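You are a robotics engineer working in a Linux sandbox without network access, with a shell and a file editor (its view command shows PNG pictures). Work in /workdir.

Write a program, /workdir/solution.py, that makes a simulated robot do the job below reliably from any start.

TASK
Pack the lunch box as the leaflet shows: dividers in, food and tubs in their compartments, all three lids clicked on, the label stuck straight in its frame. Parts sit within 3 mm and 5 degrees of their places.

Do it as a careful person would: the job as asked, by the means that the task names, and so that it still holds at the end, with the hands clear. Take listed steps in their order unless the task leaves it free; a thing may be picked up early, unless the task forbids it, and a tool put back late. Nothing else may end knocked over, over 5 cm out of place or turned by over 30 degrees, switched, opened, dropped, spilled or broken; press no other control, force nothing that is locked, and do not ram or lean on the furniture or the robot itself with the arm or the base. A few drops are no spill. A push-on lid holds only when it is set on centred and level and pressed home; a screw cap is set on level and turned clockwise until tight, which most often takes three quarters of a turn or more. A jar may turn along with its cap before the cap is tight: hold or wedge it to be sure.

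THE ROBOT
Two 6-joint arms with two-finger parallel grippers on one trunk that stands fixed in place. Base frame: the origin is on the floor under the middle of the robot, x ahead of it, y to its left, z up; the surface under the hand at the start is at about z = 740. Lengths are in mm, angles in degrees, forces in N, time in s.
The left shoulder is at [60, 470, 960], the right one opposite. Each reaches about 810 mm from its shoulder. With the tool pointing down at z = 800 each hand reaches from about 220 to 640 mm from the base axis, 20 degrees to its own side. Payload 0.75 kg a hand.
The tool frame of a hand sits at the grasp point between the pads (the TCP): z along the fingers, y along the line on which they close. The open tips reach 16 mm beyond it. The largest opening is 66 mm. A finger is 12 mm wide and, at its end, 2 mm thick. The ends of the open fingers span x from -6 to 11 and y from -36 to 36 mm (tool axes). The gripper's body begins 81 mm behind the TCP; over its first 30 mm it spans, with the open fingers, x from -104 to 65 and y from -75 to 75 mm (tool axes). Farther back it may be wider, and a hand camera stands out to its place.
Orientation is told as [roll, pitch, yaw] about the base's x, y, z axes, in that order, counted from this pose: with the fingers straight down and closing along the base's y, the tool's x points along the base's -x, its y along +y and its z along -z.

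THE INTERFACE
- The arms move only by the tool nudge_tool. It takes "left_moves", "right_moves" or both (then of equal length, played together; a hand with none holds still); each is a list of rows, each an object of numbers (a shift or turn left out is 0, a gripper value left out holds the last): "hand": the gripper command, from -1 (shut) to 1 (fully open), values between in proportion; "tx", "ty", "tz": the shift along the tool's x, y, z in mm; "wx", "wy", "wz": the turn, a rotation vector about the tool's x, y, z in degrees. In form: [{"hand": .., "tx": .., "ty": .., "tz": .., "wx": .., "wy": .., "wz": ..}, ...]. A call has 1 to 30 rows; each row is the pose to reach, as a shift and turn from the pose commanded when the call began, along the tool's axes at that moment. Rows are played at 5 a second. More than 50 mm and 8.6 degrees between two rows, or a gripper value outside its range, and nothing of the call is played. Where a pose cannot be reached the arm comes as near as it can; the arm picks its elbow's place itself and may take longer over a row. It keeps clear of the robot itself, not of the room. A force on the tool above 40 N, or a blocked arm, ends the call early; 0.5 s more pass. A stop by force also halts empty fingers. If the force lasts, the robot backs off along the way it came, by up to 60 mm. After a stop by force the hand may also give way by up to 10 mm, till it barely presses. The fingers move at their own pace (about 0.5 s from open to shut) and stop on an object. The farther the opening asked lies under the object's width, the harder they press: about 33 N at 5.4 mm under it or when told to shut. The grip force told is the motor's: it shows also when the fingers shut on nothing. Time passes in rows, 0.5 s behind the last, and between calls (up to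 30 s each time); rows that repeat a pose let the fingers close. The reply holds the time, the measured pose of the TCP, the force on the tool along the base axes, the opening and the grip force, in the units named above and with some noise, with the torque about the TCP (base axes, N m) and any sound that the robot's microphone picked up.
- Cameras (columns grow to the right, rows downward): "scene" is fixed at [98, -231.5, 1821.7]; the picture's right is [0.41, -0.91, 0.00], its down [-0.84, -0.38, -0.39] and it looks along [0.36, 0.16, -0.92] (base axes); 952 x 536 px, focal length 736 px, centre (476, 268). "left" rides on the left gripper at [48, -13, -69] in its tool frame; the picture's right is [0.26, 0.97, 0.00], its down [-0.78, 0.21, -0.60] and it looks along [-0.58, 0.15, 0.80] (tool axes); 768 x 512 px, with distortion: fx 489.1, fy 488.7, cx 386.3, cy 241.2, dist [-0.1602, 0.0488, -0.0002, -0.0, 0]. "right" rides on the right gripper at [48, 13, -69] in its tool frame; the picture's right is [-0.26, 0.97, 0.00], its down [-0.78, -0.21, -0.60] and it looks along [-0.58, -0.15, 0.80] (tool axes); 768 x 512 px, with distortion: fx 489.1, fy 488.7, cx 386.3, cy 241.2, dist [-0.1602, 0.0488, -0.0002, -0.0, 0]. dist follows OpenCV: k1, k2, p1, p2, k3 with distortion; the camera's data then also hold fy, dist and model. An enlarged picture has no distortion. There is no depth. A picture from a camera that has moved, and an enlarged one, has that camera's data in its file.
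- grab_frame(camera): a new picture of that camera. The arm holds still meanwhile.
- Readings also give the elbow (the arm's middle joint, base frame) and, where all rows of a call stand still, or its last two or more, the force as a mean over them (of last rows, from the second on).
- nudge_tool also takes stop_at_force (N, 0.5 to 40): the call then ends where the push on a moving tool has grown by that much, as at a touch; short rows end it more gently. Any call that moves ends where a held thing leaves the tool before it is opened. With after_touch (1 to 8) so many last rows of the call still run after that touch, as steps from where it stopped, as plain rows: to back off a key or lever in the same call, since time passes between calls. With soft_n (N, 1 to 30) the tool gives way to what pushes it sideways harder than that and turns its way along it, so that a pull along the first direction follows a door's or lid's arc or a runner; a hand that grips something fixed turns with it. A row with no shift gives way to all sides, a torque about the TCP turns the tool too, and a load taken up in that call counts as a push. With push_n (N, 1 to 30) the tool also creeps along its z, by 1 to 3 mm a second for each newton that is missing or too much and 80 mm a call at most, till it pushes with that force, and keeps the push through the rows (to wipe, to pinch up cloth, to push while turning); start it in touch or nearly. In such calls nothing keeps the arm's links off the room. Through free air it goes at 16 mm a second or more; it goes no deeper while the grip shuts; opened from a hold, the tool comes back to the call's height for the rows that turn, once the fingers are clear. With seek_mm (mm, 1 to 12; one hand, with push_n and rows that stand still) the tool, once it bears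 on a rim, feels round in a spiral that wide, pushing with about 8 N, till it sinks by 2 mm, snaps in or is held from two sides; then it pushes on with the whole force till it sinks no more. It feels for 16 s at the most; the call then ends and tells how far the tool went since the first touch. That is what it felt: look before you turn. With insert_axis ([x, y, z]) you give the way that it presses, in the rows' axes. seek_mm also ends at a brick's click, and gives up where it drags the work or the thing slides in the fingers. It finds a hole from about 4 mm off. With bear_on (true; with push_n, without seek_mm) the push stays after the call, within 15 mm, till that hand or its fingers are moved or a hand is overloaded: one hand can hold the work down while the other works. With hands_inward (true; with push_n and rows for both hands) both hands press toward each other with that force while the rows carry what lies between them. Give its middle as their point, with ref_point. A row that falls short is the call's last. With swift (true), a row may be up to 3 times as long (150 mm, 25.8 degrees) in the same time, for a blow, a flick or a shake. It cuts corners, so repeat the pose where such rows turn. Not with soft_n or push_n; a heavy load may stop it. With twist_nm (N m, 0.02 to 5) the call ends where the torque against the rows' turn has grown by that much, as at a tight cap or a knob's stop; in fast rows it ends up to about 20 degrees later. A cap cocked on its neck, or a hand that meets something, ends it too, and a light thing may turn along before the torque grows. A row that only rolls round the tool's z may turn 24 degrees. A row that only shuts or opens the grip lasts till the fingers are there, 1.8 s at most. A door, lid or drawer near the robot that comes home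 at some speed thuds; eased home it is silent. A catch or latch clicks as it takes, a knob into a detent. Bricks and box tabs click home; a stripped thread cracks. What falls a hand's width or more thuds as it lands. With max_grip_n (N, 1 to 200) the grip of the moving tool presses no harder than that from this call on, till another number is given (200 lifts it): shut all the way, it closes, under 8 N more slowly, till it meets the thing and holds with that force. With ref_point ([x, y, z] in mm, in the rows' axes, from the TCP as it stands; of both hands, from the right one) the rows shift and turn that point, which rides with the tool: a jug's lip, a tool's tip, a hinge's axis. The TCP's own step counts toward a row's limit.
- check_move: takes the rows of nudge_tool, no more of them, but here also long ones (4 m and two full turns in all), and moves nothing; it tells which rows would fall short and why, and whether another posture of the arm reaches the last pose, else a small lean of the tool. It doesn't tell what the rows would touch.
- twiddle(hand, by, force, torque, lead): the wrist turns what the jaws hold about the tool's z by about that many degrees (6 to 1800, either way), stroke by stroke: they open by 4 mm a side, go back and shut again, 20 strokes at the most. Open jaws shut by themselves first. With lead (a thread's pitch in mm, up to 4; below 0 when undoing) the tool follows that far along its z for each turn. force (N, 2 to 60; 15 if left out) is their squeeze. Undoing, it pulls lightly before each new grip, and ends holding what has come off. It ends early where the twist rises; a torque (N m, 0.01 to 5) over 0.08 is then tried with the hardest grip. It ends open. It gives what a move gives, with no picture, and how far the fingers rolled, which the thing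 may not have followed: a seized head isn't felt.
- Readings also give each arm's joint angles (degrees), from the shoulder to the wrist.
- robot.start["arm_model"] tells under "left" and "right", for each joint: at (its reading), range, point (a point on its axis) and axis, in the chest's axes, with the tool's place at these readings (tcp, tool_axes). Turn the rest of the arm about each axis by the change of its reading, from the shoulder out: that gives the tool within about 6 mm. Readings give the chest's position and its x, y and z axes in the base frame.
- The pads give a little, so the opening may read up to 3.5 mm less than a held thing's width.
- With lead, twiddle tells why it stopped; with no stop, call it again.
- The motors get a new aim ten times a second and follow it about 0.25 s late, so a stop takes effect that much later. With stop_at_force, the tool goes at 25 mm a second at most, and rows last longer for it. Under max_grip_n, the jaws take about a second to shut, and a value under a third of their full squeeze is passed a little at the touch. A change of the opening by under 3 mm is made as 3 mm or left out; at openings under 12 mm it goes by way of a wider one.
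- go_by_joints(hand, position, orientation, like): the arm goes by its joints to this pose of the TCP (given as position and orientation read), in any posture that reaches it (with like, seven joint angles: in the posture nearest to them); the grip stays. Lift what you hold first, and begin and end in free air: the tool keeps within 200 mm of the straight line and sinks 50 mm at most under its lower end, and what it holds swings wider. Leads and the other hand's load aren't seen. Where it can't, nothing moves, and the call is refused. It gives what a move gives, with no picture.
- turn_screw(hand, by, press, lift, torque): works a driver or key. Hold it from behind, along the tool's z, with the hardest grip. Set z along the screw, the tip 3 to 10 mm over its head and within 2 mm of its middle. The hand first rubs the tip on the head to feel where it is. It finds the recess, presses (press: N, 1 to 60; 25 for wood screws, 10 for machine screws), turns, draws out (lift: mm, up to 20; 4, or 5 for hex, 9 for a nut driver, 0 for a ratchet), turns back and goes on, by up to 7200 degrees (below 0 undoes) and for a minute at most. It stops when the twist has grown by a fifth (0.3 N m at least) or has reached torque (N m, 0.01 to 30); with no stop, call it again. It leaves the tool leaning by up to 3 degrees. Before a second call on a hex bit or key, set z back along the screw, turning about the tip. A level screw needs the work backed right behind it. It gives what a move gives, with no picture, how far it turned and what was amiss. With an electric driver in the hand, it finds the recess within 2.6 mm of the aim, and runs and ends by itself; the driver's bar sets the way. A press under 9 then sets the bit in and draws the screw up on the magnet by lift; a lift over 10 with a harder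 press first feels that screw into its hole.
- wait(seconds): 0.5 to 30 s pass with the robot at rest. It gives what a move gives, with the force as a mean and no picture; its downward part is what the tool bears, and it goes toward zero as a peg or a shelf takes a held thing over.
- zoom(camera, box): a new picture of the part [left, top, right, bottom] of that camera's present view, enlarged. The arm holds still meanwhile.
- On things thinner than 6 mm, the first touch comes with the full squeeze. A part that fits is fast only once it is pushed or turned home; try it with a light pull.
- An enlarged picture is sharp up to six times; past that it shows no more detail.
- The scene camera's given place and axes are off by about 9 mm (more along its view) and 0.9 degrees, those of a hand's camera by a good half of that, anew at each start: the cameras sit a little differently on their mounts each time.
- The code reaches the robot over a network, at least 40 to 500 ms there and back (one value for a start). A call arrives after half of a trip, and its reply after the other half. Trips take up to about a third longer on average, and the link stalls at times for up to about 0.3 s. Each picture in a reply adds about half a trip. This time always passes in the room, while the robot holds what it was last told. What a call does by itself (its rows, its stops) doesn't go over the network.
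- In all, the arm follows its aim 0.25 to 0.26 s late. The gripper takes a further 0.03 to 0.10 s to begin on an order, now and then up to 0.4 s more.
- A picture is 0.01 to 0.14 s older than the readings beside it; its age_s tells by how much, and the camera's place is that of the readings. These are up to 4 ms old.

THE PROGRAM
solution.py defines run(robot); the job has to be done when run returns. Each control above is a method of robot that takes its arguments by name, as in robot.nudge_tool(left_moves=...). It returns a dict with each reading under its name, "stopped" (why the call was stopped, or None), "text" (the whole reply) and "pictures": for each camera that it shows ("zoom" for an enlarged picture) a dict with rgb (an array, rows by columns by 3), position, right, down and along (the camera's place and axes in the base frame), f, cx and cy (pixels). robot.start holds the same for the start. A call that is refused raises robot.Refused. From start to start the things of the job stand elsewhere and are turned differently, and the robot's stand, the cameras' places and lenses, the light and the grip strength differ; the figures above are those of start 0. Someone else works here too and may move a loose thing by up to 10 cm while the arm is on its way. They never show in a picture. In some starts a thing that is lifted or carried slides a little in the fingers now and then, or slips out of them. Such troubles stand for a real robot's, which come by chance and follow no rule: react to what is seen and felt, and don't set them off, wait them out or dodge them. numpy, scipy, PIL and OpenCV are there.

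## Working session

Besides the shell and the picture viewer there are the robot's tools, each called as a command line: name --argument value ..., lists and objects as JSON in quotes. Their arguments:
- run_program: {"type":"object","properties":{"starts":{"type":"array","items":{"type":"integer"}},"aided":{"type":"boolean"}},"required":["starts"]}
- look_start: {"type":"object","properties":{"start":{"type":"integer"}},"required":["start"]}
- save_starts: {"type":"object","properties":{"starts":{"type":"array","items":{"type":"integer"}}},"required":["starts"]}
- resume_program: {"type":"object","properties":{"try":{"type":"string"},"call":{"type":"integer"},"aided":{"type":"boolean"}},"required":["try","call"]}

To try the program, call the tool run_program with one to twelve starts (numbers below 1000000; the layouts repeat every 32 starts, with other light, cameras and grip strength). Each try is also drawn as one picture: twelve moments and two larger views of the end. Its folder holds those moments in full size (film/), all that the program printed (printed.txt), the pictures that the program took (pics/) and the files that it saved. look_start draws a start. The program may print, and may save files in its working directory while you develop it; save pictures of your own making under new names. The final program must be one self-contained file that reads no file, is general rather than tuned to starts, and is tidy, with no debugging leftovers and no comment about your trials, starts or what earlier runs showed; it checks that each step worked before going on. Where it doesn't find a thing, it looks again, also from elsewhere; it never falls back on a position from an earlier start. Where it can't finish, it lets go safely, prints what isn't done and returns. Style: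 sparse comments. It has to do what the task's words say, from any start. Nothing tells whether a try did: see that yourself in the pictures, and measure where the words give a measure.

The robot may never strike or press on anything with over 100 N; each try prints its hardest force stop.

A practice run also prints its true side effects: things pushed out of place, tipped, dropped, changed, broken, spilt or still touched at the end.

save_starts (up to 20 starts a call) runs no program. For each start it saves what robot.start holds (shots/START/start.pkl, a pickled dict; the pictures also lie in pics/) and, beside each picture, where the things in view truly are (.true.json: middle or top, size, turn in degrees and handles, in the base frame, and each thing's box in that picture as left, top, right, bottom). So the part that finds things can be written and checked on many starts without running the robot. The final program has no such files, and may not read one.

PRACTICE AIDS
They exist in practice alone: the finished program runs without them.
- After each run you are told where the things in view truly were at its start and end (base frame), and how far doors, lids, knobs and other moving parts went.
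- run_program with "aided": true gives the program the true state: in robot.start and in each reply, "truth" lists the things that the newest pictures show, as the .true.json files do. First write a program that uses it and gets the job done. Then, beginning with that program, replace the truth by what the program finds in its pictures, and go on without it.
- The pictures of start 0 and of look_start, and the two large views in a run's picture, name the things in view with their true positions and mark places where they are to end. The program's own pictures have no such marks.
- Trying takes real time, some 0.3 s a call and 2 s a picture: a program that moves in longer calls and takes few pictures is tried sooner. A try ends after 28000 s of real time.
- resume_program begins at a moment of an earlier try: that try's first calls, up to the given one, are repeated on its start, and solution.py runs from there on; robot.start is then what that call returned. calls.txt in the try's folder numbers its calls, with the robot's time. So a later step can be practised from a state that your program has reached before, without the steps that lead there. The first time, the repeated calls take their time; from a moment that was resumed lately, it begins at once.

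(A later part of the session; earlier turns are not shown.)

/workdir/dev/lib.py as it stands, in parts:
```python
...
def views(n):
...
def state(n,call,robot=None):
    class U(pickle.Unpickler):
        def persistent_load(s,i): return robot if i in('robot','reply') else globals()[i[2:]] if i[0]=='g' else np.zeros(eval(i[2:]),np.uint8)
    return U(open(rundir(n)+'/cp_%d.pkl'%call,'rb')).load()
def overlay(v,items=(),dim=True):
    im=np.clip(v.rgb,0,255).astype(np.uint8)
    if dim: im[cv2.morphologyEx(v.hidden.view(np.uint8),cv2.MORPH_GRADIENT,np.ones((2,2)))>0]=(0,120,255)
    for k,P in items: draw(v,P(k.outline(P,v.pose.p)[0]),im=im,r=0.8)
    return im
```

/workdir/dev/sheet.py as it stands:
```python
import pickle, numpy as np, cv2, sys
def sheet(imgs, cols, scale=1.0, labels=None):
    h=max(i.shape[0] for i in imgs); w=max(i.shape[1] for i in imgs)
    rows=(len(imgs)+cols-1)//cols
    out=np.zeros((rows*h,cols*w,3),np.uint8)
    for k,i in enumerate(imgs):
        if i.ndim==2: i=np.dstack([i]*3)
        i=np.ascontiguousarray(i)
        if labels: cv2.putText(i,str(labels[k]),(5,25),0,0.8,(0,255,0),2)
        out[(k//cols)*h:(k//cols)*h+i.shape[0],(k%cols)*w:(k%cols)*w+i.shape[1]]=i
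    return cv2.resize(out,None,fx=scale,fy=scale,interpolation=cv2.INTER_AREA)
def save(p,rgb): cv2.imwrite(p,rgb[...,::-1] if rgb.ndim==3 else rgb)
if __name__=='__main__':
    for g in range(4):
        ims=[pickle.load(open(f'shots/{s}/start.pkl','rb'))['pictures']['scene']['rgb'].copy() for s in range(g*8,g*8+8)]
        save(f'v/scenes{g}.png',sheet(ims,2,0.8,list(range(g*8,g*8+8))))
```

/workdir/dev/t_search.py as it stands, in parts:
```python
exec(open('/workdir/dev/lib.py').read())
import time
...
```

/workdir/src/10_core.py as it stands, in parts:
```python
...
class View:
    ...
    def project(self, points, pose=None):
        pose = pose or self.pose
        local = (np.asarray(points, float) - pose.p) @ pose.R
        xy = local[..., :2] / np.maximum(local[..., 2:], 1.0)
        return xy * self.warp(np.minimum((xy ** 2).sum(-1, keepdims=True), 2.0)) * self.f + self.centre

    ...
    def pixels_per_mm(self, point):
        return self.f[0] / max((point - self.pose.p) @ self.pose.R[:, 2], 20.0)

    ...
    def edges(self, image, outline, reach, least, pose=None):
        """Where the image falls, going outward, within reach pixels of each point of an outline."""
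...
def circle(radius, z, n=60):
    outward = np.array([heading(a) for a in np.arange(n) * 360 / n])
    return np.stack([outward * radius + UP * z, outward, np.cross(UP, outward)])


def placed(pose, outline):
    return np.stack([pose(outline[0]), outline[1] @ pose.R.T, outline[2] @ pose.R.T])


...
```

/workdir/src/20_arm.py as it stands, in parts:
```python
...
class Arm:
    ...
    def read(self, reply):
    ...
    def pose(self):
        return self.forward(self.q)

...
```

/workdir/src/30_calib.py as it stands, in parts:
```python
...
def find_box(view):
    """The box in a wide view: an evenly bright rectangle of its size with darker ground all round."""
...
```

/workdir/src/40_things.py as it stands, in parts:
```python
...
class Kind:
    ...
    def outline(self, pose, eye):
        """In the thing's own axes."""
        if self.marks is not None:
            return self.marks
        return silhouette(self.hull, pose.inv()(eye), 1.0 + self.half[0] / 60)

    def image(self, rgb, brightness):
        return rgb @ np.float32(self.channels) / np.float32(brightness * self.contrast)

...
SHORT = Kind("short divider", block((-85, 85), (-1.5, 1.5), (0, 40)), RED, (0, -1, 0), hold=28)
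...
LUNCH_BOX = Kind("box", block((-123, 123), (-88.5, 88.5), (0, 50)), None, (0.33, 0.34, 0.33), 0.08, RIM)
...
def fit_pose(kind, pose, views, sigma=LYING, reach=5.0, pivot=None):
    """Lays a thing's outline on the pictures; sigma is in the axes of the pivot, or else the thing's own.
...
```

```bash
cd /workdir; for s in 2 25 13; do echo "--- $s"; cat runs/012_start$s/dev.txt | cut -c1-260; done
```

```text
--- 2
[4]    box [-0.29 -2.4  -0.    0.    0.    0.6 ] 0.67 1.00
[57] calibration [ 0.84 -0.11  0.35 -1.43 -1.99 -2.06  0.93  3.91  6.16 -6.16 -0.62  0.11 -0.06 -0.28 -0.03 -0.24  0.11  0.39 -0.4  -0.23 -3.68 -5.25 13.56  0.09 -0.24 -0.81 -9.16 11.23  0.41] [1.25 1.12 2.8  2.17 1.2  0.86 2.05 0.56 0.76 1.58 1.66 2.25 1.96 0
[58]    box [ 0.07 -0.09 -0.    0.    0.    0.02] 0.70 1.00
[58] box [ 351.55 -178.17  740.  ] -85.98626799804913 [([348.0, -179.0, 765.0], -86.0, 0)]
[59]    seen long divider [ 566.67 -132.29  746.  ] 91.9 score 0.60 fit 0.74 vis 1.00 like 0.74
[59]    seen short divider [ 531.66 -133.25  746.  ] 91.8 score 0.49 fit 0.51 vis 1.00 like 0.77
[59]    seen short divider [ 496.75 -134.34  746.  ] 91.8 score 0.46 fit 0.49 vis 1.00 like 0.54
[60]    seen croquette [323.06 276.04 744.  ] 95.8 score 0.73 fit 0.62 vis 1.00 like 0.85
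[60]    seen rib [333.48 179.2  744.  ] 96.7 score 0.67 fit 0.69 vis 1.00 like 0.79
[60]    seen chicken bite [257.45 141.64 744.  ] -22.8 score 0.71 fit 0.49 vis 1.00 like 0.81
[60]    seen chicken bite [245.43 274.26 744.  ] 18.4 score 0.71 fit 0.52 vis 1.00 like 0.78
[60]    seen chicken bite [250.77 208.01 744.  ] 18.8 score 0.68 fit 0.44 vis 1.00 like 0.70
[60]    seen rice roll [265.54  77.38 744.  ] 0.1 score 0.74 fit 1.00 vis 1.00 like 0.73
[60]    seen rice roll [341.15  84.1  744.  ] -0.5 score 0.67 fit 1.00 vis 1.00 like 0.60
[61]    seen tub lid [547.59 131.92 740.  ] 1.2 score 0.69 fit 0.97 vis 1.00 like 0.92
[61]    seen tub lid [453.04  29.08 740.  ] 3.4 score 0.50 fit 0.92 vis 1.00 like 0.95
[62]    seen sauce tub [589.48 236.89 740.  ] 7.6 score 0.61 fit 0.64 vis 1.00 like 0.89
[62]    seen radish tub [486.48 237.13 740.  ] -0.4 score 0.81 fit 0.86 vis 1.00 like 0.97
[63]    seen label [ 487.63 -383.99  815.5 ] 79.1 score 0.83 fit 1.00 vis 1.00 like 0.76
[63]    seen big lid [ 322.13 -485.02  740.  ] 95.8 score 0.77 fit 1.00 vis 1.00 like 1.00
[63] long divider | long divider [2.67 1.71] 0.9
[63] short divider | short divider [2.66 1.75] 0.8
[63] short divider MISSING
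[63] croquette | small croquette [ 0.06 -1.96] 0.8
[63] rib | glazed rib [1.48 1.2 ] 1.7
[63] chicken bite | chicken bite [ 0.43 -1.74] -76.6
[63] chicken bite MISSING
[63] chicken bite MISSING
[63] rice roll | rice roll slice [1.54 0.38] 85.1
[63] rice roll | rice roll slice [1.15 1.1 ] 84.5
[63] radish tub | radish tub [0.48 1.13] 88.6
[63] sauce tub | sauce tub [0.48 0.89] 24.6
[63] tub lid | round tub lid [0.59 0.92] 31.2
[63] tub lid | round tub lid [1.04 1.08] -11.6
[63] big lid | lunch box label [-159.87  -99.02] 16.8
[63] label | lunch box label [5.63 2.01] 0.1
== checkpoint 65 t 175.0
real 125 s, cpu 27 s, sim 175.0
--- 25
[4]    box [ 1.5  -0.86 -0.   -0.    0.   -1.29] 0.79 1.00
[58] calibration [ -0.84  -0.33   0.41   2.42  -1.56  -3.02   0.51  -0.15   0.91   1.26  -0.2    0.52   0.33   0.34  -0.02   0.24  -1.22  -1.33  -0.28   0.83  -2.99  -0.43   9.07  -0.25  -0.36   0.16 -16.98  -1.54  -0.47] [1.25 1.06 0.65 1.44 1.63 1.96 1.27 1.
[59]    box [ 0.03  0.05 -0.   -0.    0.    0.03] 0.79 1.00
[59] box [ 366.52 -165.4   740.  ] -85.75940862062332 [([363.0, -167.0, 765.0], -86.0, 0)]
[60]    seen long divider [ 609.16 -145.6   746.  ] 89.7 score 0.50 fit 0.87 vis 1.00 like 0.56
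[60]    seen short divider [ 573.9  -144.99  746.  ] 89.5 score 0.49 fit 0.64 vis 1.00 like 0.62
[60]    seen short divider [ 539.   -145.04  746.  ] 89.6 score 0.37 fit 0.64 vis 1.00 like 0.38
[61]    seen croquette [349.15 322.   744.  ] 95.1 score 0.76 fit 0.68 vis 1.00 like 0.90
[61]    seen rib [356.23 226.17 744.  ] 97.0 score 0.69 fit 0.71 vis 1.00 like 0.87
[61]    seen chicken bite [271.51 322.84 744.  ] 15.2 score 0.75 fit 0.71 vis 1.00 like 0.98
[61]    seen chicken bite [279.69 188.69 744.  ] -20.7 score 0.75 fit 0.61 vis 1.00 like 0.88
[61]    seen chicken bite [275.84 255.73 744.  ] 15.5 score 0.73 fit 0.62 vis 1.00 like 0.92
[61]    seen rice roll [285.63 125.03 744.  ] 4.2 score 0.73 fit 1.00 vis 1.00 like 0.75
[61]    seen rice roll [361.6  129.73 744.  ] -0.0 score 0.55 fit 1.00 vis 1.00 like 0.43
[62]    seen radish tub [518.19 170.67 740.  ] 8.2 score 0.79 fit 0.74 vis 1.00 like 0.96
[62]    seen tub lid [532.04  24.09 740.  ] -4.4 score 0.54 fit 0.86 vis 1.00 like 0.97
[62]    seen tub lid [559.27 141.15 740.  ] -0.4 score 0.21 fit 0.12 vis 1.00 like 0.69
[63]    seen sauce tub [532.43 299.78 740.  ] -5.5 score 0.64 fit 0.43 vis 1.00 like 0.91
[63]    seen tub lid [660.08 223.95 740.  ] 8.0 score 0.72 fit 0.72 vis 1.00 like 0.79
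[64]    seen label [ 495.6 -462.3  815.5] 124.1 score 0.68 fit 1.00 vis 1.00 like 0.59
[64]    seen big lid [ 320.57 -455.18  740.  ] 91.7 score 0.67 fit 1.00 vis 1.00 like 1.00
[64] long divider | long divider [4.16 1.4 ] -0.3
[64] short divider | short divider [3.9  2.01] -0.5
[64] short divider | short divider [4.   1.96] -0.4
[64] croquette | small croquette [5.15 0.  ] 1.1
[64] rib | glazed rib [5.23 3.17] 3.0
[64] chicken bite | chicken bite [5.51 0.84] -78.8
[64] chicken bite | chicken bite [4.69 0.69] 65.3
[64] chicken bite | chicken bite [5.84 0.73] -78.5
[64] rice roll | rice roll slice [4.63 2.03] -89.8
[64] rice roll | rice roll slice [4.6  1.73] 86.0
[64] radish tub | radish tub [6.19 2.67] 68.2
[64] sauce tub MISSING
[64] tub lid | round tub lid [5.04 0.09] -9.4
[64] tub lid | round tub lid [5.08 0.95] -86.0
[64] big lid | lunch box label [-172.43    7.82] -32.3
[64] label | lunch box label [2.6 0.7] 0.1
== checkpoint 66 t 169.7
real 122 s, cpu 27 s, sim 169.7
--- 13
[4]    box [-0.05 -0.35 -0.   -0.    0.    0.71] 0.50 1.00
[6]    box [-0.05 -0.35 -0.   -0.    0.    0.71] 0.50 1.00
[8]    box [-0.06 -0.35 -0.   -0.    0.    0.71] 0.50 1.00
Traceback (most recent call last):
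  File "solution.py", line 1294, in run
    _R[0] = _Log(robot); _run(_R[0])
                         ~~~~^^^^^^^
  File "solution.py", line 1230, in run
    c = Cell(robot, leaflet()); c.calibrate(); dbg('box', c.box.pose.p, c.box.pose.yaw, truth_of('cream lunch'))
                                ~~~~~~~~~~~^^
  File "solution.py", line 1146, in calibrate
    raise Failed("the cameras couldn't be calibrated on the box")
<run_path>.Failed: the cameras couldn't be calibrated on the box
real 13 s, cpu 2 s, sim 11.7
```

```bash
cd /workdir; cat >> dev/lib.py <<'E'
def edgeview(v,k,P,mm=3,crop=None,scale=1):
    """outline (green) and found edges (red)"""
    sc=v.pixels_per_mm(P.p); img=cv2.GaussianBlur(k.image(v.rgb,v.brightness),(0,0),max(0.5,0.2*k.rough*sc))
    o=placed(P,k.outline(P,v.pose.p)); ok,uv,nrm,vis=v.edges(img,o,max(2,round(mm*sc)),0.3/max(1,0.25*k.rough*sc))
    pu=v.project(o[0]); lo=np.maximum(pu.min(0)-20,0).astype(int); hi=np.minimum(pu.max(0)+20,v.size).astype(int)
    im=overlay(v)[lo[1]:hi[1],lo[0]:hi[0]]; scale=crop/max(im.shape[:2]) if crop else scale
    im=cv2.resize(im,None,fx=scale,fy=scale,interpolation=cv2.INTER_CUBIC)
    for pts,col in ((pu,(0,255,0)),(uv[ok],(0,0,255))):
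        for u in pts: cv2.circle(im,tuple(np.round(((u-lo+0.5)*scale-0.5)*16).astype(int).tolist()),20,col,-1,cv2.LINE_AA,4)
    return im
E
cat > /tmp/a.py <<'E'
exec(open('/workdir/dev/lib.py').read())
V=views('012_start2'); c=state('012_start2',65); V13=views('012_start13')
v=V[58]; v.pose=c.scene_pose
b13=find_box(V13[3]); b13=fit_pose(LUNCH_BOX,b13,[V13[4]],reach=10)[0]
T=c.things
ims=[edgeview(v,LUNCH_BOX,c.box.pose,crop=760),edgeview(V13[4],LUNCH_BOX,b13,crop=760),edgeview(V[59],SHORT,T[1].pose,crop=760)]
small=[edgeview(V[k],t.kind,t.pose,crop=253) for k,t in ((60,T[3]),(60,T[4]),(60,T[5]),(62,T[10]),(62,T[11]),(61,T[12]))]
save('v/a.png',sheet(ims+[sheet(small,3)],2))
E
python3 /tmp/a.py
```

```text
(no output)
```

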